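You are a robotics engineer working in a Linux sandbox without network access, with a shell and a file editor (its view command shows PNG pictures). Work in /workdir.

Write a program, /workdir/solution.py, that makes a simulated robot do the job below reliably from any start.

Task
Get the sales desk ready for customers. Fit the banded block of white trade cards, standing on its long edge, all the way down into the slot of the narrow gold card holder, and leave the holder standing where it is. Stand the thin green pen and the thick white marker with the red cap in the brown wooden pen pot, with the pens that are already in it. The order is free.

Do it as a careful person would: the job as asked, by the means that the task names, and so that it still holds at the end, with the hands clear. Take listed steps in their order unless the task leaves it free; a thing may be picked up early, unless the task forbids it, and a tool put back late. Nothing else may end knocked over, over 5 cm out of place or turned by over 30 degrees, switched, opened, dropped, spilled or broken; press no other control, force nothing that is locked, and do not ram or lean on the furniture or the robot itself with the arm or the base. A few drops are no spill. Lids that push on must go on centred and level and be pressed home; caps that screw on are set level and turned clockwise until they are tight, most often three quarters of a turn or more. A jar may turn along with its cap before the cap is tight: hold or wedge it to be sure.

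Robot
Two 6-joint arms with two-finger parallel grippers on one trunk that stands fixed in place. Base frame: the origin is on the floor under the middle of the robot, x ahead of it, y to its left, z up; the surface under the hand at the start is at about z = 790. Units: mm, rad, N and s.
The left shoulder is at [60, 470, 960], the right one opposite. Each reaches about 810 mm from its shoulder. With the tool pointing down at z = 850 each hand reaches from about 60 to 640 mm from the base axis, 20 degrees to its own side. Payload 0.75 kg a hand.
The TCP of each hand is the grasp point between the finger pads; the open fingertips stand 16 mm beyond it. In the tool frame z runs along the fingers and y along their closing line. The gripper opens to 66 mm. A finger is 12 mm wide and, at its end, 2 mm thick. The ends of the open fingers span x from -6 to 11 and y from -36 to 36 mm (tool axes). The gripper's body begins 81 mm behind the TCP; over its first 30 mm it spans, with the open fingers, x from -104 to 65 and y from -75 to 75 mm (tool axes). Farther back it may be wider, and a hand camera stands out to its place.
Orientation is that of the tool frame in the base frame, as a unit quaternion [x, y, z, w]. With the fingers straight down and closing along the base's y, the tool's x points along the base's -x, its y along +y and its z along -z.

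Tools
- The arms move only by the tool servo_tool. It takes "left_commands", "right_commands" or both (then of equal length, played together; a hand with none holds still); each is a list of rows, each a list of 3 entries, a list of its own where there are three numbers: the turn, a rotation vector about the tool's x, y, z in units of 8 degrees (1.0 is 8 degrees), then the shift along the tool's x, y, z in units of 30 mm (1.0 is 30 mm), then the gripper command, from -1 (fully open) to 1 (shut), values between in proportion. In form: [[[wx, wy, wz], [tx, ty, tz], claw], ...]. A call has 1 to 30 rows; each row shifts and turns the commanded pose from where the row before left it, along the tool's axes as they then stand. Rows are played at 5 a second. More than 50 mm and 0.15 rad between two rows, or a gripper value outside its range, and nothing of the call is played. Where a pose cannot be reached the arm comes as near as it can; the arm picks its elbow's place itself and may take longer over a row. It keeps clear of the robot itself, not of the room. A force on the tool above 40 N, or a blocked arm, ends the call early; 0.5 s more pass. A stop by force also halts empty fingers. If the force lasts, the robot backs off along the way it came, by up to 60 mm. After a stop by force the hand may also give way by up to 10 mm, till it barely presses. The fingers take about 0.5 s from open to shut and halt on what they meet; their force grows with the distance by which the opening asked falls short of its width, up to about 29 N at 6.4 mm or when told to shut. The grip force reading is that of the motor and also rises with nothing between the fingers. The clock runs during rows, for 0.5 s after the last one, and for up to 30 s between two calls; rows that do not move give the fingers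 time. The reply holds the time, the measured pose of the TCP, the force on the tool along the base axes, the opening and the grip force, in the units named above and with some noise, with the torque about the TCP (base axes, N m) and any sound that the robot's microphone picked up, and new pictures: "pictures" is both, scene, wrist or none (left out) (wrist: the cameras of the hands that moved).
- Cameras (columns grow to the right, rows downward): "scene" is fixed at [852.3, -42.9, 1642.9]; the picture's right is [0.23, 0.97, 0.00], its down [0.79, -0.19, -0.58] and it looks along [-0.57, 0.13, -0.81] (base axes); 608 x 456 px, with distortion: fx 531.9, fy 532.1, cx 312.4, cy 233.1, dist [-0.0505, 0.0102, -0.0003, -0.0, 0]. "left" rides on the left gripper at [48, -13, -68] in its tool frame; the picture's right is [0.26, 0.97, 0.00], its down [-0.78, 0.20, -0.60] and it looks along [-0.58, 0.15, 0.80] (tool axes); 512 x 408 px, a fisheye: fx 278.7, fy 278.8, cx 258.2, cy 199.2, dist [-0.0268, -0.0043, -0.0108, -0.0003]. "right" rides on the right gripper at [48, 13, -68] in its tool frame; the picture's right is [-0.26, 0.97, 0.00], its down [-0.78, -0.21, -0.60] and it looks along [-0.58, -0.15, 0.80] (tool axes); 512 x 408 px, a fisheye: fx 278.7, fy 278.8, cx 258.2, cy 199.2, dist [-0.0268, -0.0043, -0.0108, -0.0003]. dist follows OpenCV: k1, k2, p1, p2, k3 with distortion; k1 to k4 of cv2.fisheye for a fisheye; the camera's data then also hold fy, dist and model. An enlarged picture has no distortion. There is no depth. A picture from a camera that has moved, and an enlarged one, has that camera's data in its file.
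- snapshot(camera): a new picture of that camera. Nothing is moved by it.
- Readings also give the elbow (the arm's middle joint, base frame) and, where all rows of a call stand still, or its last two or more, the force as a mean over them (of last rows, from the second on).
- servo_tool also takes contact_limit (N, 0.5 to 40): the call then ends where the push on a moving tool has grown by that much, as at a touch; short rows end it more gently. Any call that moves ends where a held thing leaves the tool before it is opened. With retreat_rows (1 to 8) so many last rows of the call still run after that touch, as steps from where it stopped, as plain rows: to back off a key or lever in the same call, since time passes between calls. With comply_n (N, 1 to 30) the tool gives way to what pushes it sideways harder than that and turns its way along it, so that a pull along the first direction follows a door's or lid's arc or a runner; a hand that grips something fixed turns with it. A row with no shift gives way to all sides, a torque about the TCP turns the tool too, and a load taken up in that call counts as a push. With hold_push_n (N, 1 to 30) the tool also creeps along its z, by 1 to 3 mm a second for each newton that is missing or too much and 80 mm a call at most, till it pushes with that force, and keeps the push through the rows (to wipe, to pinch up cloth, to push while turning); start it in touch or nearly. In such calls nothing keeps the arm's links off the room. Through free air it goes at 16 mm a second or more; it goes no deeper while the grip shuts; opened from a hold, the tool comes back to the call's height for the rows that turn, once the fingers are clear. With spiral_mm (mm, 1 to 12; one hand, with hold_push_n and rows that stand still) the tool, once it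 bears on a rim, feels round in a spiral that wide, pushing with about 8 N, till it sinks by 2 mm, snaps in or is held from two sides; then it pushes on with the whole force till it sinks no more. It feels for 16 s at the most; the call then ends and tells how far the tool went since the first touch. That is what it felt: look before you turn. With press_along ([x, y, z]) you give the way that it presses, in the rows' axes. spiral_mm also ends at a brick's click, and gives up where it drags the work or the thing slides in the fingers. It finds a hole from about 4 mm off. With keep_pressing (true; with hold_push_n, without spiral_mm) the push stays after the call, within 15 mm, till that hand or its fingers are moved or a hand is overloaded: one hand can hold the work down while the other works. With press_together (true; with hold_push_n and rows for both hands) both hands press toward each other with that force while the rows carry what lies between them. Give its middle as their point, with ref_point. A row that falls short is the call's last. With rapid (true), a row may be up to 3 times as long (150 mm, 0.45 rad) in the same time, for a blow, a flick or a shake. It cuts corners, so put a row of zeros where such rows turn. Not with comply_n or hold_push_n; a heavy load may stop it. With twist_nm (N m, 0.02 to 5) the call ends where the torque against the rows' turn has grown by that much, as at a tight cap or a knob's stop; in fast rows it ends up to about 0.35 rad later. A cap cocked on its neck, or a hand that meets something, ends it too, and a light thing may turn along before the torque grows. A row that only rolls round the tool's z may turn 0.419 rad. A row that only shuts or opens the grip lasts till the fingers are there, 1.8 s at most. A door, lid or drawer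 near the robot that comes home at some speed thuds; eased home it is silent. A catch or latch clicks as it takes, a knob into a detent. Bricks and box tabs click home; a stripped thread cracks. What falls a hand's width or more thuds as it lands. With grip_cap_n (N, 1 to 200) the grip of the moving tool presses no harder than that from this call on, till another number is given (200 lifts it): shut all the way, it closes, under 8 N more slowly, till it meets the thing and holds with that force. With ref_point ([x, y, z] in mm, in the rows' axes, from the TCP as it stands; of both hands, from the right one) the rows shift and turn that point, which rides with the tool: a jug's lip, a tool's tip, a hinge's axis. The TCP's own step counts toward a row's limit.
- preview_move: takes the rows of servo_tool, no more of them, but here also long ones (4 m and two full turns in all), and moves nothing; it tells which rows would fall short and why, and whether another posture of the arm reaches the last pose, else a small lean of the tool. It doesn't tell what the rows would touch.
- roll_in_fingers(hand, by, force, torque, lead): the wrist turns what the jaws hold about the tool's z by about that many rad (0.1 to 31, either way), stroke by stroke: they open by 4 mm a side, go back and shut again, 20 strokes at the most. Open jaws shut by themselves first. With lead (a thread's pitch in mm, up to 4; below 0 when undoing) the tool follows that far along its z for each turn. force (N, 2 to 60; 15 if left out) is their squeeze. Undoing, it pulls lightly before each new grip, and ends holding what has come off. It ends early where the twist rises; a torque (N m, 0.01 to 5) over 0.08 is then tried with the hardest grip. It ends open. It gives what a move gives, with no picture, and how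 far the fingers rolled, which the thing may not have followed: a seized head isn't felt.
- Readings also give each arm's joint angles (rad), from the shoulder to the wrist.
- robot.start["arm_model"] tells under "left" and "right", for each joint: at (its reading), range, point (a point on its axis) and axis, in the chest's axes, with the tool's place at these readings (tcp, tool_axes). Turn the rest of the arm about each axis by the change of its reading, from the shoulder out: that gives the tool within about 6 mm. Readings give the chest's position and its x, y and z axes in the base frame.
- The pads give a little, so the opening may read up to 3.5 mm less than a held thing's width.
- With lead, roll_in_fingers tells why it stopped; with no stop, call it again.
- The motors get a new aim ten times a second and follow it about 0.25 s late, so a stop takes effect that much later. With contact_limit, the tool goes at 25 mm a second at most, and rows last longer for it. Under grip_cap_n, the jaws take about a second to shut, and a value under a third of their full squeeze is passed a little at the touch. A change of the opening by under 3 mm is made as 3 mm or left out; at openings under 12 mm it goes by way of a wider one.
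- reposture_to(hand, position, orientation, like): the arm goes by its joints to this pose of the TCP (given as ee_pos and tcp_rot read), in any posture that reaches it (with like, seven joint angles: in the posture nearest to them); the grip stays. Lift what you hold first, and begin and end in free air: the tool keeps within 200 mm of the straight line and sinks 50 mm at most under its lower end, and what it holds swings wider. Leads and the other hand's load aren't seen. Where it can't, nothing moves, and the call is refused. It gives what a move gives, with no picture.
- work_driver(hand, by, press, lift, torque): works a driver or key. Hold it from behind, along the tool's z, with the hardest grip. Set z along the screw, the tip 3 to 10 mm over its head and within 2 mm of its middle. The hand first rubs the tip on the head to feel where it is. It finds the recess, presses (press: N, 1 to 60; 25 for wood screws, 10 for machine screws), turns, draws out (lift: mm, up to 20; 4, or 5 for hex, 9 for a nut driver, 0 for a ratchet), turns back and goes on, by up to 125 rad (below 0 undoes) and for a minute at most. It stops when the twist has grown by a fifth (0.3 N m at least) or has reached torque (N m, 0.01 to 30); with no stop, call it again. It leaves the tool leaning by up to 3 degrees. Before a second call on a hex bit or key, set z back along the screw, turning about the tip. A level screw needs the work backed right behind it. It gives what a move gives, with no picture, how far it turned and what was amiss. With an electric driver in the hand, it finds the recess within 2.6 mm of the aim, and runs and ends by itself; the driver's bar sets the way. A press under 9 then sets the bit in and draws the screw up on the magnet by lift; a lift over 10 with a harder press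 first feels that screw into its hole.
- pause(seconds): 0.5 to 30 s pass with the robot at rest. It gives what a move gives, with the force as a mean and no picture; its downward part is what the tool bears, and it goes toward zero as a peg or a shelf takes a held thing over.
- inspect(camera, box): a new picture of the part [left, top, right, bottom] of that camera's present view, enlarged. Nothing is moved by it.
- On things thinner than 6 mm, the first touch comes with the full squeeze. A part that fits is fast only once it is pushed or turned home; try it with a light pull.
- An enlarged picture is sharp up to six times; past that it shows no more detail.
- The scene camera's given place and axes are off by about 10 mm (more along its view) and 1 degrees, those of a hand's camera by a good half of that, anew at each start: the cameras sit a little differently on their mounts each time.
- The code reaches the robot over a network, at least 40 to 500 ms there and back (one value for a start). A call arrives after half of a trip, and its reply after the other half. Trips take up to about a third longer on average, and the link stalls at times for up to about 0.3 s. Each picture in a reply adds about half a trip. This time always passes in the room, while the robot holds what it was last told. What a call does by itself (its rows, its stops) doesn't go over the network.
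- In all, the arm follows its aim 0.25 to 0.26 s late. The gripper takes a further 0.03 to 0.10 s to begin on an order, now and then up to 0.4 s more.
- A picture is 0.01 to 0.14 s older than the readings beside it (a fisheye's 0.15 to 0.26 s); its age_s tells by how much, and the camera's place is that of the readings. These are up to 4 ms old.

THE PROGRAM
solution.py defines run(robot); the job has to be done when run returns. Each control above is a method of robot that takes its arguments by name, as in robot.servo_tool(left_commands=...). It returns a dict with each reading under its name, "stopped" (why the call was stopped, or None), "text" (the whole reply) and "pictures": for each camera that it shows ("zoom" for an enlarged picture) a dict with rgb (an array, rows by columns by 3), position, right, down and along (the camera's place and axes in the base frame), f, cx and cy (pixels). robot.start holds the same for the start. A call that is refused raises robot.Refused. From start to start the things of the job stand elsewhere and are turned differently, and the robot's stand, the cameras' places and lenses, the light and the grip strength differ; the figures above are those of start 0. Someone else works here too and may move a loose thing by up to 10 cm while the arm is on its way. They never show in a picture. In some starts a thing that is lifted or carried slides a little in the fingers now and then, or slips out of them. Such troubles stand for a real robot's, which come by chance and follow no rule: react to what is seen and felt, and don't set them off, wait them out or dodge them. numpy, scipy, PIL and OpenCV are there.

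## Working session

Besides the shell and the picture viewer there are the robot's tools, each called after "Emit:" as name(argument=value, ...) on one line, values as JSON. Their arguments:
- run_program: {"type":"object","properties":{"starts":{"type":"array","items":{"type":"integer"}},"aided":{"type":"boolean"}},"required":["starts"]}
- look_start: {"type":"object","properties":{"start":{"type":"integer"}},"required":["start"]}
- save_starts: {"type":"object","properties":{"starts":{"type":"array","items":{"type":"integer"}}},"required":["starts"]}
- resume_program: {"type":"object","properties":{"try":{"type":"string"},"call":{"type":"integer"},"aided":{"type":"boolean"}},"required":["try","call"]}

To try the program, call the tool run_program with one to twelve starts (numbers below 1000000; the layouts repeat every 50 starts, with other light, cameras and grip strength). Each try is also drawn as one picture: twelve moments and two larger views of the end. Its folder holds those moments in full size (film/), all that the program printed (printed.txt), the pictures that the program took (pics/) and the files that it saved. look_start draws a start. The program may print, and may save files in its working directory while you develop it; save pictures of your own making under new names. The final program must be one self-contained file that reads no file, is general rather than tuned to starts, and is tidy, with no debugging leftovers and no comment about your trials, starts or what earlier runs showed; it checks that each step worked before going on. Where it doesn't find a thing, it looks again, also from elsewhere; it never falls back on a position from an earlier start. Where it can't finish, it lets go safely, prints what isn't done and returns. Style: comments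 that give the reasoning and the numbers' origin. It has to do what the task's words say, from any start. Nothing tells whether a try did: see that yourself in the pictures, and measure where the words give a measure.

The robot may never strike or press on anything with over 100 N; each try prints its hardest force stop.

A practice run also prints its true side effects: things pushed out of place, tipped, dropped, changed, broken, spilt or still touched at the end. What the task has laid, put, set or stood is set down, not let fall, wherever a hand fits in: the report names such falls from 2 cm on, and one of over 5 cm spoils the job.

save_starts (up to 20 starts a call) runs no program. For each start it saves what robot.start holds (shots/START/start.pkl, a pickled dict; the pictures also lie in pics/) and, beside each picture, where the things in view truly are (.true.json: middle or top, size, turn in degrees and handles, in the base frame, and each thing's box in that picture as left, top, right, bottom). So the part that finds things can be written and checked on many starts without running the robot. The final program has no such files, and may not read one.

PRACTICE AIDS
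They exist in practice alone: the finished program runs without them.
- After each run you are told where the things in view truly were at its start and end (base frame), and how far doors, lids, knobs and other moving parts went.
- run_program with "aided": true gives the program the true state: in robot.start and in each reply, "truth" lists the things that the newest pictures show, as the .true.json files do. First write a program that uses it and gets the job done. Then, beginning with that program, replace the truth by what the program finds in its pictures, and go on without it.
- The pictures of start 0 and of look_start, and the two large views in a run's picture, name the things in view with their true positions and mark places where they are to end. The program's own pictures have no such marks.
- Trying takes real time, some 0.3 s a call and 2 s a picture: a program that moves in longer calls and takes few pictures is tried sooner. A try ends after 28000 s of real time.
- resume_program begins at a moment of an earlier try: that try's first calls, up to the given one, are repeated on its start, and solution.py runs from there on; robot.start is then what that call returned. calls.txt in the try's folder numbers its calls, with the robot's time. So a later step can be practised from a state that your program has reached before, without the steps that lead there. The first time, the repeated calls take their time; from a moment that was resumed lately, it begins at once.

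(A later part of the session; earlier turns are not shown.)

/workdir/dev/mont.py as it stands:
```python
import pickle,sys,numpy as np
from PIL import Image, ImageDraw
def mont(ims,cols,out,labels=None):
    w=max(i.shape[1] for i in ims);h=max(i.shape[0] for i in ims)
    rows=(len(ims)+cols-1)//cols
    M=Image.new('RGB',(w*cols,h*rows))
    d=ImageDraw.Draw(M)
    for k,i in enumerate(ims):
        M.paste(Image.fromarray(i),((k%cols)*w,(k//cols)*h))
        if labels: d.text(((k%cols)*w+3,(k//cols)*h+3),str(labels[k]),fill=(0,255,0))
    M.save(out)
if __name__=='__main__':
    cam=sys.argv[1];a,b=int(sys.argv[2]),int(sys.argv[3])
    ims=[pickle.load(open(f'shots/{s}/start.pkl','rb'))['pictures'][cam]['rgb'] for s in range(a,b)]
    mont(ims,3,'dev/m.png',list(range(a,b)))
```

```bash
cd /workdir; cat src/80_job.py
```

```text
# ---------------------------------------------------------------------------------------------------
# The job
# ---------------------------------------------------------------------------------------------------

# Where an idle hand waits and watches: on its own side, over everything on the desk, short of the monitor.
WAITING = {"left": (290, 360, 1040), "right": (290, -360, 1040)}
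CAMERAS = ("scene", *SIDES)


class Job:
    def __init__(self, robot):
        self.rig = Rig(robot)
        self.scout, self.survey, self.arms = Scout(self.rig), self.rig.survey, self.rig.arms
        self.things = self.scout.things
        self.random = np.random.default_rng(0)
        self.widths = {}  # across which each thing was last gripped
        self.seats = {}  # the pose of each thing that has been put home, in the frame of its home

    # Getting about

    def load(self, side):
        return next((kind for kind in KINDS if self.things[kind.name].hand() == side), None)

    def obstacles(self, side, careful):
        """All that a hand has to keep off: the other arm too and, if careful, the height of any lost thing."""
        other = self.arms[OTHER[side]]
        _, _, elbow, _, wrist, _, tool = other.chain.frames(other.posture())
        obstacles = self.scout.obstacles() + [rod_obstacle(*apply(tool, [[-15, 0, -70], [-15, 0, -130]]), 100),
                                              rod_obstacle(wrist[:3, 3], elbow[:3, 3], 60)]
        heights = [160 if name == "pot" else 60 for name, thing in self.things.items() if not thing.frame]
        if careful and heights:
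            obstacles.append(block_obstacle(shift(z=DESK), box((0, 900), (-900, 900), (0, max(heights)))))
        return obstacles

    def go(self, side, posture, careful=True):
        arm, load = self.arms[side], self.load(side)
        balls = hand_balls(arm.gap())
        if load:
            balls = np.vstack([balls, carried(self.survey.local(self.things[load.name].frame), load.balls)])
        if abs(arm.posture() - posture).max() > 3 * DEG:
            arm.travel(find_route(arm, posture, balls, self.obstacles(side, careful)))

    def mount(self, side):
        return self.survey.local(self.rig.cameras[side])

    def wait(self, side, target=DESK_MIDDLE):
        """Take a hand to its waiting place, with `target` in the part of its view that the fingers leave."""
        arm = self.arms[side]
        yaw, pitch = grid(around(120, 5) * DEG, np.arange(0, 70, 5) * DEG).T
        tools = shift(*WAITING[side]) @ turn("z", yaw) @ turn("y", np.pi - pitch)
        postures, costs = arm.chain.solve(tools)
        sights = unit(apply(inverse(tools @ self.mount(side)), target))
        costs = 0.05 * costs[:, 0] + np.linalg.norm(sights - unit(np.array([0, -0.25, 1])), axis=1)
        if abs(arm.posture() - postures[costs.argmin(), 0]).max() > 8 * DEG:
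            self.go(side, postures[costs.argmin(), 0])
        if arm.claw > -1 and not self.load(side):
            arm.grip(OPEN)

    def viewpoints(self, side, target, nearest, farthest):
        """Random clear postures from which a hand's camera has a point in the free part of its view."""
        count, uniform = 1500, self.random.uniform
        tools = (turn("z", uniform(-np.pi, np.pi, count)) @ turn("y", np.pi + uniform(-0.7, 1.0, count))
                 @ turn("x", uniform(-0.5, 0.5, count)))
        sights = unit(np.c_[uniform(-0.2, 0.2, count), uniform(-0.45, -0.05, count), np.ones(count)])
        sights = apply(self.mount(side), sights * uniform(nearest, farthest, (count, 1)))
        tools[:, :3, 3] = target - np.einsum("nij,nj->ni", tools[:, :3, :3], sights)
        postures, costs = self.arms[side].chain.solve(tools)
        keep = (costs[:, 0] < 2) & (abs(postures[:, 0, 3]) < 1.3) & (tools[:, 2, 3] > DESK + 105)
        gaps = clearance(tools[keep], hand_balls(OPEN) + [0, 0, 0, 15], self.obstacles(side, True))
        return postures[keep, 0][gaps > 35][:80]

    # Surveying

    def study(self, side, name, views):
        """Measure a thing from the postures in which the survey is least sure what the camera will see."""
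        arm, thing, seen = self.arms[side], self.things[name], 0
        for _ in range(views + 3):
            if seen == views:
                break
            self.find(thing)
            self.wait(OTHER[side])
            target = apply(self.scout.pose(name), thing.shape.middle)
            best, best_worth = None, 0
            for posture in self.viewpoints(side, target, 150 + thing.shape.radius / 2, 330):
                stances = {**self.rig.stances(), side: Stance(posture - arm.error(), arm.play)}
                _, sigmas = self.survey.expect(self.rig.cameras[side], thing.frame, stances)
                worth = np.linalg.norm(sigmas[3:]) * self.scout.exposed(side, thing, stances) ** 3
                worth /= 4 + np.linalg.norm(posture - arm.posture())
                if worth > best_worth:
                    best, best_worth = posture, worth
            if best is None:
                break
            self.go(side, best)
            result = self.scout.measure(thing, side)
            seen += bool(result)
            if result is False and not self.scout.measure(thing, "scene"):
                thing.frame = None
            if result and name == "holder" and self.things["cards"].frame:
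                self.scout.measure(self.things["cards"], side)

    def find(self, thing):
        """Search for a lost thing: with the fixed camera, from the waiting places, then from close by."""
        if thing.frame:
            return
        for side in SIDES:
            self.wait(side)
        if any(self.scout.hunt(thing, self.rig.snapshot(source)) for source in CAMERAS):
            return
        for y, x in itertools.product((250, 60, -130, -330), (400, 570)):
            side = "left" if y > 0 else "right"
            side = OTHER[side] if self.load(side) else side
            self.wait(OTHER[side])
            postures = self.viewpoints(side, np.array([x, y, DESK]), 280, 380)
            if len(postures):
                self.go(side, postures[abs(postures - self.arms[side].posture()).sum(1).argmin()])
                if self.scout.hunt(thing, self.rig.snapshot(side)):
                    return
        raise Setback(f"the {thing.name} can't be found")

    def confirm(self, thing, sources):
        """Measure a thing with these cameras. If it has been moved, they search for it."""
        results = [self.scout.measure(thing, source) for source in sources]
        if any(results):
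            return True
        if False in results:
            return any(self.scout.hunt(thing, self.rig.snapshot(source)) for source in sources)
        return False

    def prepare(self):
        """Find the things, and learn the errors of each arm by looking at the holder from many sides."""
        for side in SIDES:
            self.scout.measure_fingers(side)
        for thing in self.things.values():
            self.scout.hunt(thing, self.rig.first_views["scene"], thing.rests[:1])
        for side in SIDES:
            self.wait(side)
        self.scout.wide_views += [self.rig.snapshot(side) for side in SIDES]
        self.scout.find_monitor()
        for name in ("pot", "holder"):
            self.find(self.things[name])
        self.study("left", "holder", 4)
        self.study("left", "pot", 3)
        self.scout.find_monitor()
        self.study("right", "holder", 4)
        self.scout.find_monitor()

    # Picking and putting

    def planner(self, kind):
        self.find(self.things[kind.home])
        return Planner(kind, self.survey.chains, self.scout.obstacles(kind.name), self.scout.pose(kind.home),
                       self.scout.free_spots())

    def pick(self, kind):
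        thing = self.things[kind.name]
        if kind.home == "pot" and self.planner(kind).places.costs.min(initial=np.inf) > 9:
            self.study("left", "pot", 2)  # no wide gap between its pens has been seen yet
        for _ in range(4):
            self.find(thing)
            before = self.scout.pose(kind.name)
            plan = self.planner(kind).pick(before)
            side, arm = plan.pick.side, self.arms[plan.pick.side]
            self.wait(OTHER[side], self.scout.pose(kind.home)[:3, 3] if plan.last else plan.put.tool[:3, 3])
            self.go(side, plan.pick.posture, careful=False)
            if not (self.confirm(thing, [side]) or thing.frame and self.confirm(thing, ["scene", OTHER[side]])):
                thing.frame = None
                continue
            distance, angle = apart(before, self.scout.pose(kind.name))
            if distance < 10 and angle < 6 * DEG:
                break
        else:
            raise Setback(f"the {kind.name} is never where it was last seen")
        tool = self.scout.pose(kind.name) @ inverse(before) @ plan.pick.tool
        arm.grip(plan.width + PICK_ROOM)
        arm.settle(shift(z=PICK_HEIGHT - 8) @ tool, 2.5)
        arm.lower(tool)
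        arm.settle(tool, 1.4, 2)
        arm.relax()
        arm.grip(0)
        # The fingers centre the thing and square it to themselves; only its place between them is as it lay.
        offset = untwist(inverse(arm.pose()) @ tool)
        self.widths[kind.name] = plan.width
        self.take(thing, side, twist(offset * [0, 1, 0, 1, 0, 1]) @ inverse(plan.grasp))
        self.check_grip(thing)
        arm.slide(shift(z=PICK_HEIGHT) @ arm.pose())
        return plan

    def take(self, thing, side, pose):
        """From now on the thing rides on a hand, free to slide and turn between the fingertips."""
        self.scout.expect(thing, pose, turn("x", np.pi / 2) @ shift(-3, 0, -10) @ pose, 4, 3, side, loose=2)

    def is_gripped(self, thing):
        # The pads give, so the opening may read up to 3.5 mm less than the width.
        return -4.5 < self.arms[thing.hand()].gap() - self.widths[thing.name] < 3

    def check_grip(self, thing):
        if not self.is_gripped(thing):
            raise Setback(f"the {thing.name} isn't in the fingers")

    def measure_held(self, thing):
        """The grasp as it is now: the thing may have slid since it was last seen."""
        self.check_grip(thing)
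        side = thing.hand()
        self.take(thing, side, self.survey.local(thing.frame))
        if not any([self.scout.measure(thing, source) for source in (side, "scene", OTHER[side])]):
            raise Setback(f"the {thing.name} can't be seen in the fingers")
        return inverse(self.survey.local(thing.frame))

    def put(self, kind, plan=None):
        """Bring the thing in the hand home, or to a stop on the way."""
        thing, home = self.things[kind.name], self.things[kind.home]
        side, width = thing.hand(), self.widths[kind.name]
        arm, grasp = self.arms[side], inverse(self.survey.local(thing.frame))
        move, last = (plan.put, plan.last) if plan else (None, None)
        for _ in range(4):
            if move is None:
                move, last = self.planner(kind).onward(side, grasp, width)
                if not np.isfinite(move.cost):
                    raise Setback(f"there is no place for the {kind.name}")
            base = self.scout.pose(kind.home) if last else np.eye(4)
            place = inverse(base) @ move.tool @ inverse(grasp)
            self.go(side, move.posture, careful=False)
            self.check_grip(thing)
            if last and not self.confirm(home, ["scene", OTHER[side]]):
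                home.frame = None
                raise Setback(f"the {kind.home} can't be seen")
            grasp = self.measure_held(thing)
            base = self.scout.pose(kind.home) if last else base
            distance, angle = apart(move.tool, base @ place @ grasp)
            if distance < 12 and angle < 5 * DEG:
                break
            move = None
        else:
            raise Setback(f"the {kind.name} keeps sliding")
        arm.settle(shift(z=move.height) @ base @ place @ grasp, 2.0)
        if last:
            # Just outside the opening, look once more.
            arm.lower(shift(z=kind.entry) @ base @ place @ grasp)
            grasp = self.measure_held(thing)
            base = self.scout.pose(kind.home)
            arm.settle(shift(z=kind.entry) @ base @ place @ grasp, 1.5)
        arm.lower(base @ place @ grasp)
        self.check_grip(thing)
        self.let_go(kind, last)

    def let_go(self, kind, at_home):
        thing = self.things[kind.name]
        arm, pose = self.arms[thing.hand()], self.scout.pose(kind.name)
        arm.relax()
        arm.grip(self.widths[kind.name] + (RELEASE_ROOM if at_home else PICK_ROOM))
        if at_home:
            self.seats[kind.name] = inverse(self.scout.pose(kind.home)) @ pose
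            self.expect_at_home(kind)
        else:
            rest = kind.nearest_rest(pose)
            plane = pose @ inverse(rest)
            yaw = np.arctan2(plane[1, 0], plane[0, 0])
            self.scout.expect(thing, shift(z=DESK) @ planar(*pose[:2, 3], yaw) @ rest, rest, 5, 4)
        arm.slide(arm.pose() @ shift(z=-45))
        arm.slide(shift(z=30) @ arm.pose(), 10)

    # Checking

    def expect_at_home(self, kind):
        pose = self.scout.pose(kind.home) @ self.seats[kind.name]
        self.scout.expect(self.things[kind.name], pose, shift(*-pose[:3, 3]) @ pose, 3, 4, loose=10)

    def is_home(self, kind):
        """Look whether a thing that was put home is there. If not, it is marked as still to be done."""
        if kind.name not in self.seats:
            return False
        thing, home = self.things[kind.name], self.things[kind.home]
        for side in SIDES:
            self.wait(side, apply(self.scout.pose(kind.home), home.shape.middle))
        if kind.home == "pot":
            self.scout.pot_gaps[:] = False  # the pens in it may have shifted
        if not self.confirm(home, CAMERAS):
            home.frame = None
            self.find(home)
        self.expect_at_home(kind)
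        if kind.home == "pot":
            # Only an end sticks out, too little for an edge fit.
            glimpses = [self.scout.glimpse(thing, source, 21, 0.08) for source in CAMERAS]
            seen = any(glimpse and glimpse.quality > 0.4 for glimpse in glimpses)
        else:
            seen = any([self.scout.measure(thing, source) for source in CAMERAS])
        if not seen and not any(self.scout.hunt(thing, self.rig.snapshot(source)) for source in CAMERAS):
            print(f"The {kind.name} was let go in the {kind.home}, but can't be seen there or anywhere else.")
            self.expect_at_home(kind)
        if not kind.is_seated(inverse(self.scout.pose(kind.home)) @ self.scout.pose(kind.name)):
            del self.seats[kind.name]
        return kind.name in self.seats

    def recover(self):
        """After a setback: forget what has left the fingers, and lift the hands out of any tight place."""
        self.rig.call("pause", seconds=1.0)
        for side, arm in self.arms.items():
            load = self.load(side)
            if load and not self.is_gripped(self.things[load.name]):
                self.things[load.name].frame = load = None
            if not load and arm.claw > 0.9:
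                arm.grip(max(arm.gap(), 15) + RELEASE_ROOM)
            lowest = self.scout.pose(load.name)[2, 3] - SHAPES[load.name].radius if load else arm.pose()[2, 3]
            pot = self.things["pot"].frame
            in_pot = pot and np.linalg.norm((self.scout.pose("pot") - arm.pose())[:2, 3]) < 70
            if lowest < DESK + (160 if in_pot else 50):
                arm.slide(shift(z=DESK + (165 if in_pot else 60) - lowest) @ arm.pose())

    def attempt(self, step, *arguments):
        """Run a step. A setback is reported and recovered from, as far as that works."""
        try:
            step(*arguments)
            return True
        except Setback as setback:
            print(f"Setback: {setback}.")
        for _ in range(2):
            try:
                self.recover()
                break
            except Setback as setback:
                print(f"Setback while backing off: {setback}.")
        return False

    def advance(self, kind):
        """One move of a thing, toward its home or into it."""
        self.put(kind, None if self.things[kind.name].hand() else self.pick(kind))
        self.is_home(kind)

    def set_aside(self, kind):
        """Put down what can't be brought home: on a free part of the desk, or else right where it is."""
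        thing = self.things[kind.name]
        side, grasp = thing.hand(), inverse(self.survey.local(thing.frame))
        move = self.planner(kind).stop(side, grasp, self.widths[kind.name])
        if np.isfinite(move.cost):
            self.go(side, move.posture, careful=False)
        arm = self.arms[side]
        lowest = apply(self.scout.pose(kind.name), thing.shape.corners)[:, 2].min()
        with suppress(Setback):  # if it is held up, it rests on something
            arm.lower(shift(z=DESK + 2 - lowest) @ arm.pose())
        self.let_go(kind, False)

    def work(self):
        any(self.attempt(self.prepare) for _ in range(3))
        # A second round redoes what has failed or what later work has undone.
        for _ in range(2):
            for kind in KINDS:
                for _ in range(6):
                    if kind.name not in self.seats:
                        self.attempt(self.advance, kind)
                if self.things[kind.name].hand():
                    self.attempt(self.set_aside, kind)
            for kind in KINDS[:-1]:
                self.attempt(self.is_home, kind)
            if len(self.seats) == len(KINDS):
                break
        for side in SIDES:
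            self.attempt(self.wait, side)
        for kind in KINDS:
            print(f"The {kind.name}: {'' if kind.name in self.seats else 'NOT '}in the {kind.home}.")


def run(robot):
    Job(robot).work()
```

```bash
cd /workdir; ls runs; grep -v "hidden" runs/008_start21/dev.txt | cut -c1-190 | head -150
```

```text
003_start0
004_start12
004_start14
004_start3
004_start9
005_start0
005_start22
006_start0
006_start3
007_start0
007_start1
007_start2
007_start3
007_start4
007_start5
008_start0
008_start1
008_start11
008_start2
008_start21
008_start26
008_start3
008_start4
008_start5
008_start6
008_start7
008_start9
[1 0s] #1 holder/scene True q 0.87/1.00 mv 1,-2 sg 72.3 sh 0.80 n 266 res 1 f66 at [528. 141. 817.] yaw -4 err [  9.9 -17.8   0.2]
[2 0s] #2 pot/scene True q 0.81/1.00 mv 3,0 sg 67.4 sh 0.86 n 131 res 2 f72 at [670. 274. 848.] yaw -0 err [  6.7 -26.1   0.6]
[3 0s] #3 cards/scene True q 0.55/1.00 mv 12,-1 sg 63.7 sh 0.58 n 88 res 0 f78 at [286. -11. 817.] yaw -97 err [-294.2  179.1   -0. ]
[4 0s] #4 marker/scene True q 0.86/1.00 mv 2,-1 sg 62.5 sh 0.76 n 82 res 2 f84 at [ 547. -127.  799.] yaw -174 err [  9.9 -18.5  -0.3]
[5 0s] #5 pen/scene True q 0.85/1.00 mv 3,-1 sg 63.6 sh 0.90 n 97 res 2 f90 at [428. 235. 795.] yaw -132 err [ 11.  -19.6  -0. ]
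[11 17s] MONITOR [ 780. -160.] [-8.8 11.6]
[14 22s] #6 holder/left True q 0.95/1.00 mv 15,4 sg 27.3 sh 0.86 n 281 res 0 f66 at [512. 150. 817.] yaw -3 err [-6.5 -8.7  0.2]
[17 30s] #7 holder/left True q 0.93/1.00 mv 23,1 sg 8.6 sh 0.94 n 407 res 1 f66 at [520. 149. 817.] yaw -3 err [ 1.9 -9.5  0.2]
[18 30s] #8 cards/left False q 0.28/1.00 mv 18,8 
[21 36s] #9 holder/left True q 0.91/1.00 mv 6,0 sg 4.3 sh 0.89 n 265 res 1 f66 at [519. 154. 817.] yaw -3 err [ 1.3 -4.7  0.2]
[22 36s] #10 cards/left None q -0.12/0.38 mv 8,-3 
[25 44s] #11 holder/left True q 0.95/1.00 mv 2,-1 sg 3.7 sh 0.88 n 326 res 9 f66 at [521. 154. 817.] yaw -3 err [ 3.3 -5.3  0.2]
[28 50s] #12 pot/left True q 0.75/1.00 mv 11,0 sg 3.7 sh 0.84 n 117 res 2 f72 at [664. 298. 847.] yaw -0 err [ 1.1 -1.7  0.5]
[31 59s] #13 pot/left True q 0.78/1.00 mv 2,0 sg 3.1 sh 0.77 n 107 res 1 f72 at [664. 298. 848.] yaw -0 err [ 1.1 -2.1  0.5]
[35 71s] #14 pot/left True q 0.76/1.00 mv 4,0 sg 2.9 sh 0.71 n 100 res 2 f72 at [664. 299. 848.] yaw 0 err [ 0.8 -1.5  0.5]
[35 71s] MONITOR [ 780. -145.] [-0.7  6.5]
[41 90s] #15 holder/right True q 0.94/1.00 mv 1,-6 sg 26.9 sh 0.73 n 272 res 2 f66 at [521. 159. 817.] yaw -3 err [2.5 0.1 0.3]
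[42 90s] #16 cards/right None q 0.46/0.23 mv 26,-4 
[45 97s] #17 holder/right True q 0.93/1.00 mv 7,-1 sg 6.1 sh 0.94 n 350 res 1 f66 at [522. 162. 817.] yaw -3 err [3.8 2.7 0.3]
[48 106s] #18 holder/right True q 0.96/1.00 mv 4,-1 sg 4.0 sh 0.97 n 401 res 13 f66 at [520. 159. 817.] yaw -4 err [ 1.5 -0.   0.2]
[51 115s] #19 holder/right True q 0.97/1.00 mv 2,-1 sg 2.6 sh 0.92 n 343 res 1 f66 at [520. 160. 817.] yaw -3 err [2.1 1.1 0.3]
[51 115s] MONITOR [ 770. -145.] [-10.2   5.3]
[51 115s] PREPARED 12-30 48-51 102-120 174-222 291-300 spots 87 
   left off [ 0.7 -0.1  0.2 -1.9 -1.3  0.5] mount [ 42.5 -12.1 -60.4] 
   right off [ 0.   0.  -0.3 -0.2  0.5 -3.1] mount [ 47.8  12.8 -72.7]
[51 115s] PLAN cards 8.4 l 0.1 p[279.   3. 845.] tilt10 hd84 q[ -5.  89. 151.] | HOME l 8.3 p[517. 151. 849.] tilt16 hd47 q[-16.  85.  38.]
[57 134s] #20 cards/left True q 0.48/0.96 mv 19,-4 sg 2.5 sh 0.54 n 81 res 0 f192 at [287.  25. 817.] yaw -96 err [-293.2  215.3    0.1]
[57 134s] PLAN cards 8.4 l 0.1 p[287.  23. 845.] tilt10 hd85 q[ -5.  86. 150.] | HOME l 8.3 p[517. 151. 849.] tilt16 hd47 q[-16.  85.  38.]
[60 140s] #21 cards/left None q 0.40/0.99 mv 19,2 sg 1.8 sh 0.45 n 31
[61 140s] #22 cards/scene None q 1.46/0.44 mv 17,-0 sg 4.0 sh 0.36 n 29
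[62 140s] #23 cards/right None q 0.50/1.00 mv 12,-2 sg 4.9 sh 0.41 n 59
[69 154s] #24 cards/scene None q 0.67/0.86 mv 6,-3 sg 60.1 sh 0.30 n 34
[70 154s] #25 cards/scene None q 0.74/0.86 mv 9,0 sg 60.1 sh 0.27 n 39
[71 154s] #26 cards/scene None q 0.85/0.74 mv 3,0 sg 60.1 sh 0.34 n 26
[72 154s] #27 cards/scene None q 0.48/1.00 mv 10,-1 
[72 154s] hunt failed cards scene
[74 154s] #28 cards/left None q 0.67/1.00 mv 8,2 sg 60.4 sh 0.25 n 39
[75 154s] #29 cards/left True q 0.58/1.00 mv 2,-1 sg 60.1 sh 0.65 n 103 res 6 f246 at [341. 140. 817.] yaw -92 err [-238.9  329.9   -0. ]
[75 154s] PLAN cards 8.4 l 0.1 p[341. 138. 845.] tilt10 hd90 q[ -6.  75. 142.] | HOME l 8.3 p[518. 151. 849.] tilt16 hd47 q[-16.  85.  37.]
[79 221s] #30 cards/left None q 0.37/0.96 mv 9,-6 
[80 221s] #31 cards/scene False q 0.30/0.92 mv 23,3 
[81 221s] #32 cards/right False q 0.21/0.95 mv 32,-2 
[83 221s] #33 cards/scene None q 0.56/0.97 mv 6,1 sg 60.1 sh 0.33 n 31
[84 221s] #34 cards/scene None q 0.86/0.76 mv 6,1 sg 60.1 sh 0.39 n 30
[85 221s] #35 cards/scene None q 0.74/0.79 mv 13,-4 sg 60.1 sh 0.23 n 23
[86 221s] #36 cards/scene None q 0.88/0.71 mv 3,2 sg 60.1 sh 0.33 n 20
[86 221s] hunt failed cards scene
[88 221s] #37 cards/right None q 0.63/0.96 mv 8,-1 sg 60.1 sh 0.37 n 58
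[89 221s] #38 cards/right None q 0.58/1.00 mv 4,0 sg 60.1 sh 0.32 n 44
[90 221s] #39 cards/right True q 0.59/0.95 mv 2,0 sg 60.1 sh 0.61 n 64 res 1 f294 at [ 340. -229.  817.] yaw -91 err [-240.5  -39.3   -0. ]
[90 221s] PLAN cards 18.9 r 1.0 p[ 340. -211.  842.] tilt30 hd-90 q[-18.  87. -33.] | relay r 17.9 p[480.  12. 842.] tilt30 hd90 q[ 25.  63. 125.]
[96 296s] #40 cards/right None q 0.35/1.00 mv 19,0 
[97 296s] #41 cards/scene None q 0.41/1.00 mv 25,2 sg 4.8 sh 0.33 n 38
[98 296s] #42 cards/left None q 0.60/0.68 mv 7,-2 sg 5.8 sh 0.30 n 32
[98] PRINT Setback: the cards is never where it was last seen.
[103 305s] #43 cards/scene None q 1.10/0.57 mv 3,-4 sg 60.1 sh 0.18 n 10
[104 305s] #44 cards/scene None q 1.15/0.60 mv 5,2 sg 60.1 sh 0.31 n 31
[105 305s] #45 cards/scene None q 1.23/0.54 mv 4,-2 sg 60.1 sh 0.24 n 22
[106 305s] #46 cards/scene None q 0.47/1.00 mv 12,-1 
[106 305s] hunt failed cards scene
[108 305s] #47 cards/left None q 0.67/1.00 mv 11,5 sg 60.3 sh 0.23 n 37
[109 305s] #48 cards/left None q 0.66/1.00 mv 5,2 sg 60.4 sh 0.21 n 34
[110 305s] #49 cards/left None q 0.53/1.00 mv 5,-1 sg 60.1 sh 0.27 n 48
[111 305s] #50 cards/left None q 0.57/0.94 mv 1,-2 sg 60.1 sh 0.42 n 78
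[111 305s] hunt failed cards left
[113 305s] #51 cards/right None q 0.65/0.95 mv 1,-1 sg 60.1 sh 0.38 n 61
[114 305s] #52 cards/right None q 0.55/1.00 mv 8,0 sg 60.1 sh 0.37 n 61
[115 305s] #53 cards/right None q 0.55/1.00 mv 10,0 sg 60.1 sh 0.41 n 73
[116 305s] #54 cards/right None q 0.50/1.00 mv 12,2 sg 60.1 sh 0.51 n 72
[116 305s] hunt failed cards right
[120 406s] #55 cards/left None q 0.63/0.99 mv 6,-2 sg 60.1 sh 0.40 n 63
[121 406s] #56 cards/left None q 0.61/1.00 mv 4,1 sg 60.5 sh 0.24 n 38
[122 406s] #57 cards/left None q 0.62/0.97 mv 1,1 sg 60.0 sh 0.41 n 66
[123 406s] #58 cards/left None q 0.64/1.00 mv 7,-1 sg 60.5 sh 0.30 n 52
[123 406s] hunt failed cards left
[127 440s] #59 cards/left None q 0.63/1.00 mv 10,3 sg 60.4 sh 0.31 n 55
[128 440s] #60 cards/left True q 0.97/1.00 mv 4,-2 sg 60.3 sh 0.97 n 225 res 4 f432 at [ 581. -195.  817.] yaw -10 err [ 1.1 -4.7 -0.1]
[128 440s] PLAN cards 18.9 r 1.1 p[ 563. -191.  842.] tilt30 hd-10 q[ -29.   50. -119.] | relay r 17.9 p[480.  12. 842.] tilt30 hd90 q[ 25.  63. 125.]
[133 477s] #61 cards/right True q 0.94/1.00 mv 5,-1 sg 5.4 sh 0.73 n 119 res 1 f432 at [ 582. -191.  817.] yaw -10 err [ 2.1 -0.7  0. ]
[134 479s] grip right 44 -> 43.9
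[138 485s] lowered right [-1.7 -0.2 -1.1] 0.3deg F [2.4, 2.4, 5.9] misses 1.4 2.7 0.8 2.1
[141 489s] grip right 0 -> 19.1
[146 505s] #62 cards/right True q 0.86/0.95 mv 8,2 sg 4.1 sh 0.96 n 101 res 1 f462 at [480.  27. 846.] yaw 90 err [1.5 0.6 2.1]
[147 505s] #63 cards/scene True q 1.95/0.37 mv 9,-5 sg 3.6 sh 0.98 n 92 res 2 f462 at [480.  25. 845.] yaw 90 err [ 2.3 -0.9  1.4]
[148 505s] #64 cards/left True q 0.95/0.98 mv 0,1 sg 3.2 sh 0.94 n 189 res 3 f462 at [481.  25. 845.] yaw 90 err [ 2.8 -1.1  2.2]
[153 515s] lowered right [ 0.4  0.3 -0.5] 0.4deg F [10.9, 9.2, 8.0] misses 1.1 1.7 0.9 2.9 1.5 1.7 0.8
[155 518s] grip right 44 -> 43.9
[157 523s] LET GO cards False
[157 523s] IS_HOME cards False [ -33.3 -132.4   29.1]
[157 523s] PLAN cards 9.2 l 0.5 p[481.  38. 845.] tilt20 hd-90 q[ 16.  69. -54.] | HOME l 8.7 p[513. 151. 849.] tilt24 hd27 q[-24.  71.  44.]
[163 539s] #65 cards/left True q 0.82/0.91 mv 3,0 sg 4.5 sh 0.97 n 112 res 1 f468 at [482.  31. 817.] yaw 90 err [ 2.7  0.3 -0.1]
[164 541s] grip left 44 -> 43.9
[168 547s] lowered left [ 0.5 -0.3  0.7] 0.2deg F [2.5, -3.6, 5.0] misses 5.3 3.0 3.1 1.1 1.2 0.9
[170 550s] grip left 0 -> 19.1
[174 558s] #66 holder/scene True q 0.92/0.96 mv 1,1 sg 3.1 sh 0.91 n 242 res 3 f66 at [521. 160. 817.] yaw -3 err [3.4 0.9 0.2]
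[175 558s] #67 holder/right True q 0.95/1.00 mv 2,-1 sg 5.5 sh 0.91 n 340 res 2 f66 at [521. 160. 817.] yaw -3 err [3.3 0.8 0.2]
[176 558s] #68 cards/left True q 0.73/0.94 mv 0,-1 sg 3.9 sh 0.71 n 96 res 0 f498 at [519. 156. 888.] yaw 176 err [ 2.3  1.4 -0.4]
[177 558s] #69 cards/scene True q 0.92/0.85 mv 1,-2 sg 3.2 sh 0.97 n 184 res 3 f498 at [520. 155. 888.] yaw 177 err [ 2.6  0.5 -0. ]
[178 558s] #70 cards/right True q 0.84/0.95 mv 1,0 sg 1.3 sh 0.85 n 179 res 3 f498 at [519. 155. 889.] yaw 176 err [ 2.3 -0.1  0.5]
[181 566s] lowered left [-0.  -0.8  1.4] 0.3deg F [2.0, -2.1, 4.8] misses 2.4 2.5 0.6 1.6
[183 567s] #71 cards/left True q 0.76/0.94 mv 1,-1 sg 3.9 sh 0.74 n 108 res 0 f504 at [521. 157. 879.] yaw 177 err [ 3.4 -1.2  2.1]
[184 567s] #72 cards/scene True q 0.89/0.85 mv 2,-0 sg 2.7 sh 0.96 n 185 res 1 f504 at [521. 156. 879.] yaw 177 err [ 3.2 -1.7  1. ]
[185 567s] #73 cards/right True q 0.83/0.95 mv 3,0 sg 1.1 sh 0.97 n 204 res 7 f504 at [522. 157. 878.] yaw 177 err [ 3.  -0.8 -0.3]
[191 578s] lowered left [0.4 0.1 0.2] 0.2deg F [2.4, -3.0, 6.1] misses 2.5 1.9 0.9 1.4 0.8 0.5
[193 582s] grip left 27 -> 27.0
[195 586s] LET GO cards [ 0.9 -2.5 31.2]
[199 593s] #74 holder/scene True q 0.93/0.56 mv 2,-1 sg 2.2 sh 0.85 n 209 res 4 f66 at [522. 160. 817.] yaw -3 err [3.6 0.7 0.4]
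[200 593s] #75 holder/left True q 1.00/0.87 mv 3,-1 sg 2.5 sh 0.92 n 245 res 11 f66 at [522. 159. 817.] yaw -3 err [4.1 0.1 0.3]
[201 593s] #76 holder/right True q 0.94/0.68 mv 5,-2 sg 1.2 sh 0.95 n 258 res 9 f66 at [522. 159. 817.] yaw -3 err [ 4.2 -0.   0.3]
[202 593s] #77 cards/scene True q 1.01/0.62 mv 7,2 sg 5.4 sh 0.84 n 122 res 1 f522 at [521. 161. 823.] yaw 176 err [ 2.5 -4.4  3.3]
[203 593s] #78 cards/left None q 1.59/0.27 mv 15,-8 
[204 593s] #79 cards/right True q 1.14/0.52 mv 3,3 sg 3.3 sh 0.99 n 97 res 2 f522 at [522. 163. 821.] yaw 176 err [ 3.6 -1.7  0.5]
[204 593s] IS_HOME cards True [-0.8  4.8 30.4]
[204 593s] POTPENS 12-30 48-51 102-120 174-222 291-300 best place 99.0
[209 608s] #80 pot/left True q 0.65/1.00 mv 3,0 sg 2.6 sh 0.84 n 108 res 2 f72 at [666. 298. 848.] yaw -0 err [ 3.2 -2.1  0.5]
[212 616s] #81 pot/left True q 0.89/1.00 mv 4,0 sg 2.1 sh 0.78 n 112 res 3 f72 at [666. 298. 847.] yaw -0 err [ 2.8 -1.5  0.5]
[212 616s] POTPENS 12-30 48-51 102-120 174-222 291-300 best place 99.0
[212] PRINT Setback: there is no room in the pot.
[213 619s] POTPENS 12-30 48-51 102-120 174-222 291-300 best place 99.0
[216 628s] #82 pot/left True q 0.61/1.00 mv 2,0 sg 2.4 sh 0.86 n 95 res 1 f72 at [666. 299. 848.] yaw 0 err [ 2.6 -1.5  0.5]
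[219 636s] #83 pot/left True q 0.82/1.00 mv 3,0 sg 1.9 sh 0.84 n 116 res 1 f72 at [665. 299. 848.] yaw 0 err [ 2.4 -1.3  0.5]
[219 636s] POTPENS 12-30 51-51 102-120 174-222 291-300 best place 99.0
[219] PRINT Setback: there is no room in the pot.
[220 639s] POTPENS 12-30 51-51 102-120 174-222 291-300 best place 99.0
[223 646s] #84 pot/left True q 0.66/1.00 mv 1,0 sg 2.3 sh 0.80 n 90 res 2 f72 at [665. 299. 848.] yaw 0 err [ 2.3 -1.4  0.6]
[226 655s] #85 pot/left True q 0.70/1.00 mv 1,0 sg 2.3 sh 0.81 n 103 res 1 f72 at [665. 299. 848.] yaw 0 err [ 2.2 -1.4  0.6]
[226 655s] POTPENS 18-30 102-120 174-222 291-300 best place 10.5
[226 655s] PLAN marker 30.5 r 0.2 p[ 536. -111.  806.] tilt15 hd6 q[  -9.   64. -143.] | relay r 30.3 p[ 511. -125.  806.] tilt15 hd105 q[ 15.  71. 103.]
[231 668s] #86 marker/right True q 0.90/1.00 mv 1,-1 sg 1.8 sh 0.93 n 117 res 2 f84 at [ 540. -110.  799.] yaw -174 err [ 3.5 -2.5 -0.2]
[232 670s] grip right 41 -> 41.0
[236 676s] lowered right [-0.2  0.1  0.3] 0.2deg F [3.7, 2.9, 4.8] misses 1.7 2.5 2.4 3.3 0.9 0.5
[238 678s] grip right 0 -> 15.7
[243 693s] #87 marker/right True q 0.96/0.90 mv 7,1 sg 3.7 sh 0.94 n 82 res 0 f594 at [ 506. -120.  836.] yaw -75 err [ 2.1  0.1 -0.3]
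[244 693s] #88 marker/scene True q 0.97/0.56 mv 3,-1 sg 2.3 sh 0.95 n 59 res 6 f594 at [ 507. -120.  837.] yaw -75 err [2.6 0.1 0.7]
[245 693s] #89 marker/left True q 0.97/0.79 mv 6,1 sg 3.8 sh 0.94 n 87 res 1 f594 at [ 507. -120.  837.] yaw -75 err [2.5 0.2 0.9]
[250 703s] lowered right [ 0.8 -0.2  1.3] 0.3deg F [2.9, 1.4, 4.7] misses 0.6 6.1 1.9 1.7 0.4 1.6
[252 706s] grip right 41 -> 41.7
[254 710s] LET GO marker False
[254 710s] IS_HOME marker False [-154.4 -418.2    8.7]
[254 710s] POTPENS 18-30 102-120 174-222 291-300 best place 10.5
[260 727s] #90 pot/left True q 0.65/1.00 mv 2,0 sg 2.5 sh 0.78 n 98 res 1 f72 at [665. 299. 848.] yaw 0 err [ 1.9 -1.1  0.5]
[263 736s] #91 pot/left True q 0.87/1.00 mv 2,0 sg 2.0 sh 0.83 n 115 res 2 f72 at [665. 299. 848.] yaw 0 err [ 1.8 -1.   0.6]
[263 736s] POTPENS 18-30 102-120 174-222 291-300 best place 10.5
[263 736s] PLAN marker 23.1 l 2.5 p[494. -56. 803.] tilt45 hd-75 q[ 39.  35. 124.] | HOME l 20.6 p[686. 291. 939.] tilt45 hd-20 q[ 4. 58. -6.]
[269 752s] #92 marker/left True q 0.92/0.83 mv 1,-1 sg 4.5 sh 0.92 n 100 res 2 f600 at [ 510. -118.  799.] yaw -75 err [ 3.4  1.7 -0.4]
[270 754s] grip left 41 -> 41.0
[276] PRINT Setback: the left hand is held up on its way down.
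[278 767s] POTPENS 18-30 102-120 174-222 291-300 best place 10.5
[283 777s] #93 pot/left True q 0.81/1.00 mv 6,0 sg 2.2 sh 0.74 n 106 res 1 f72 at [665. 299. 848.] yaw -0 err [ 1.7 -1.2  0.6]
[286 785s] #94 pot/left True q 0.63/1.00 mv 3,0 sg 2.0 sh 0.88 n 114 res 1 f72 at [665. 299. 848.] yaw 0 err [ 1.6 -1.   0.6]
```

```bash
cd /workdir; cat dev/mf.py; python3 dev/mf.py 3 0.9 runs/008_start21/ov/003.jpg runs/008_start21/ov/020.jpg runs/008_start21/ov/029.jpg runs/008_start21/ov/039.jpg runs/008_start21/ov/060.jpg shots/21/pics/000_scene.png; ls runs/008_start21 shots/21 shots/21/pics
```

```text
import sys,numpy as np,os
from PIL import Image
sys.path.insert(0,'/workdir/dev')
from mont import mont
cols=int(sys.argv[1]); sc=float(sys.argv[2]); fs=sys.argv[3:]
ims=[]
for f in fs:
    i=Image.open(f).convert('RGB'); i=i.resize((int(i.width*sc),int(i.height*sc)),Image.LANCZOS); ims.append(np.array(i))
mont(ims,cols,'/workdir/dev/m.png',[os.path.basename(f) for f in fs])
runs/008_start21:
calls.txt
dev.txt
film
film.png
log.pkl
ov
pics
printed.txt
solution.py

shots/21:
pics
start.pkl

shots/21/pics:
000_left.json
000_left.png
000_left.true.json
000_right.json
000_right.png
000_right.true.json
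000_scene.json
000_scene.png
000_scene.true.json
```

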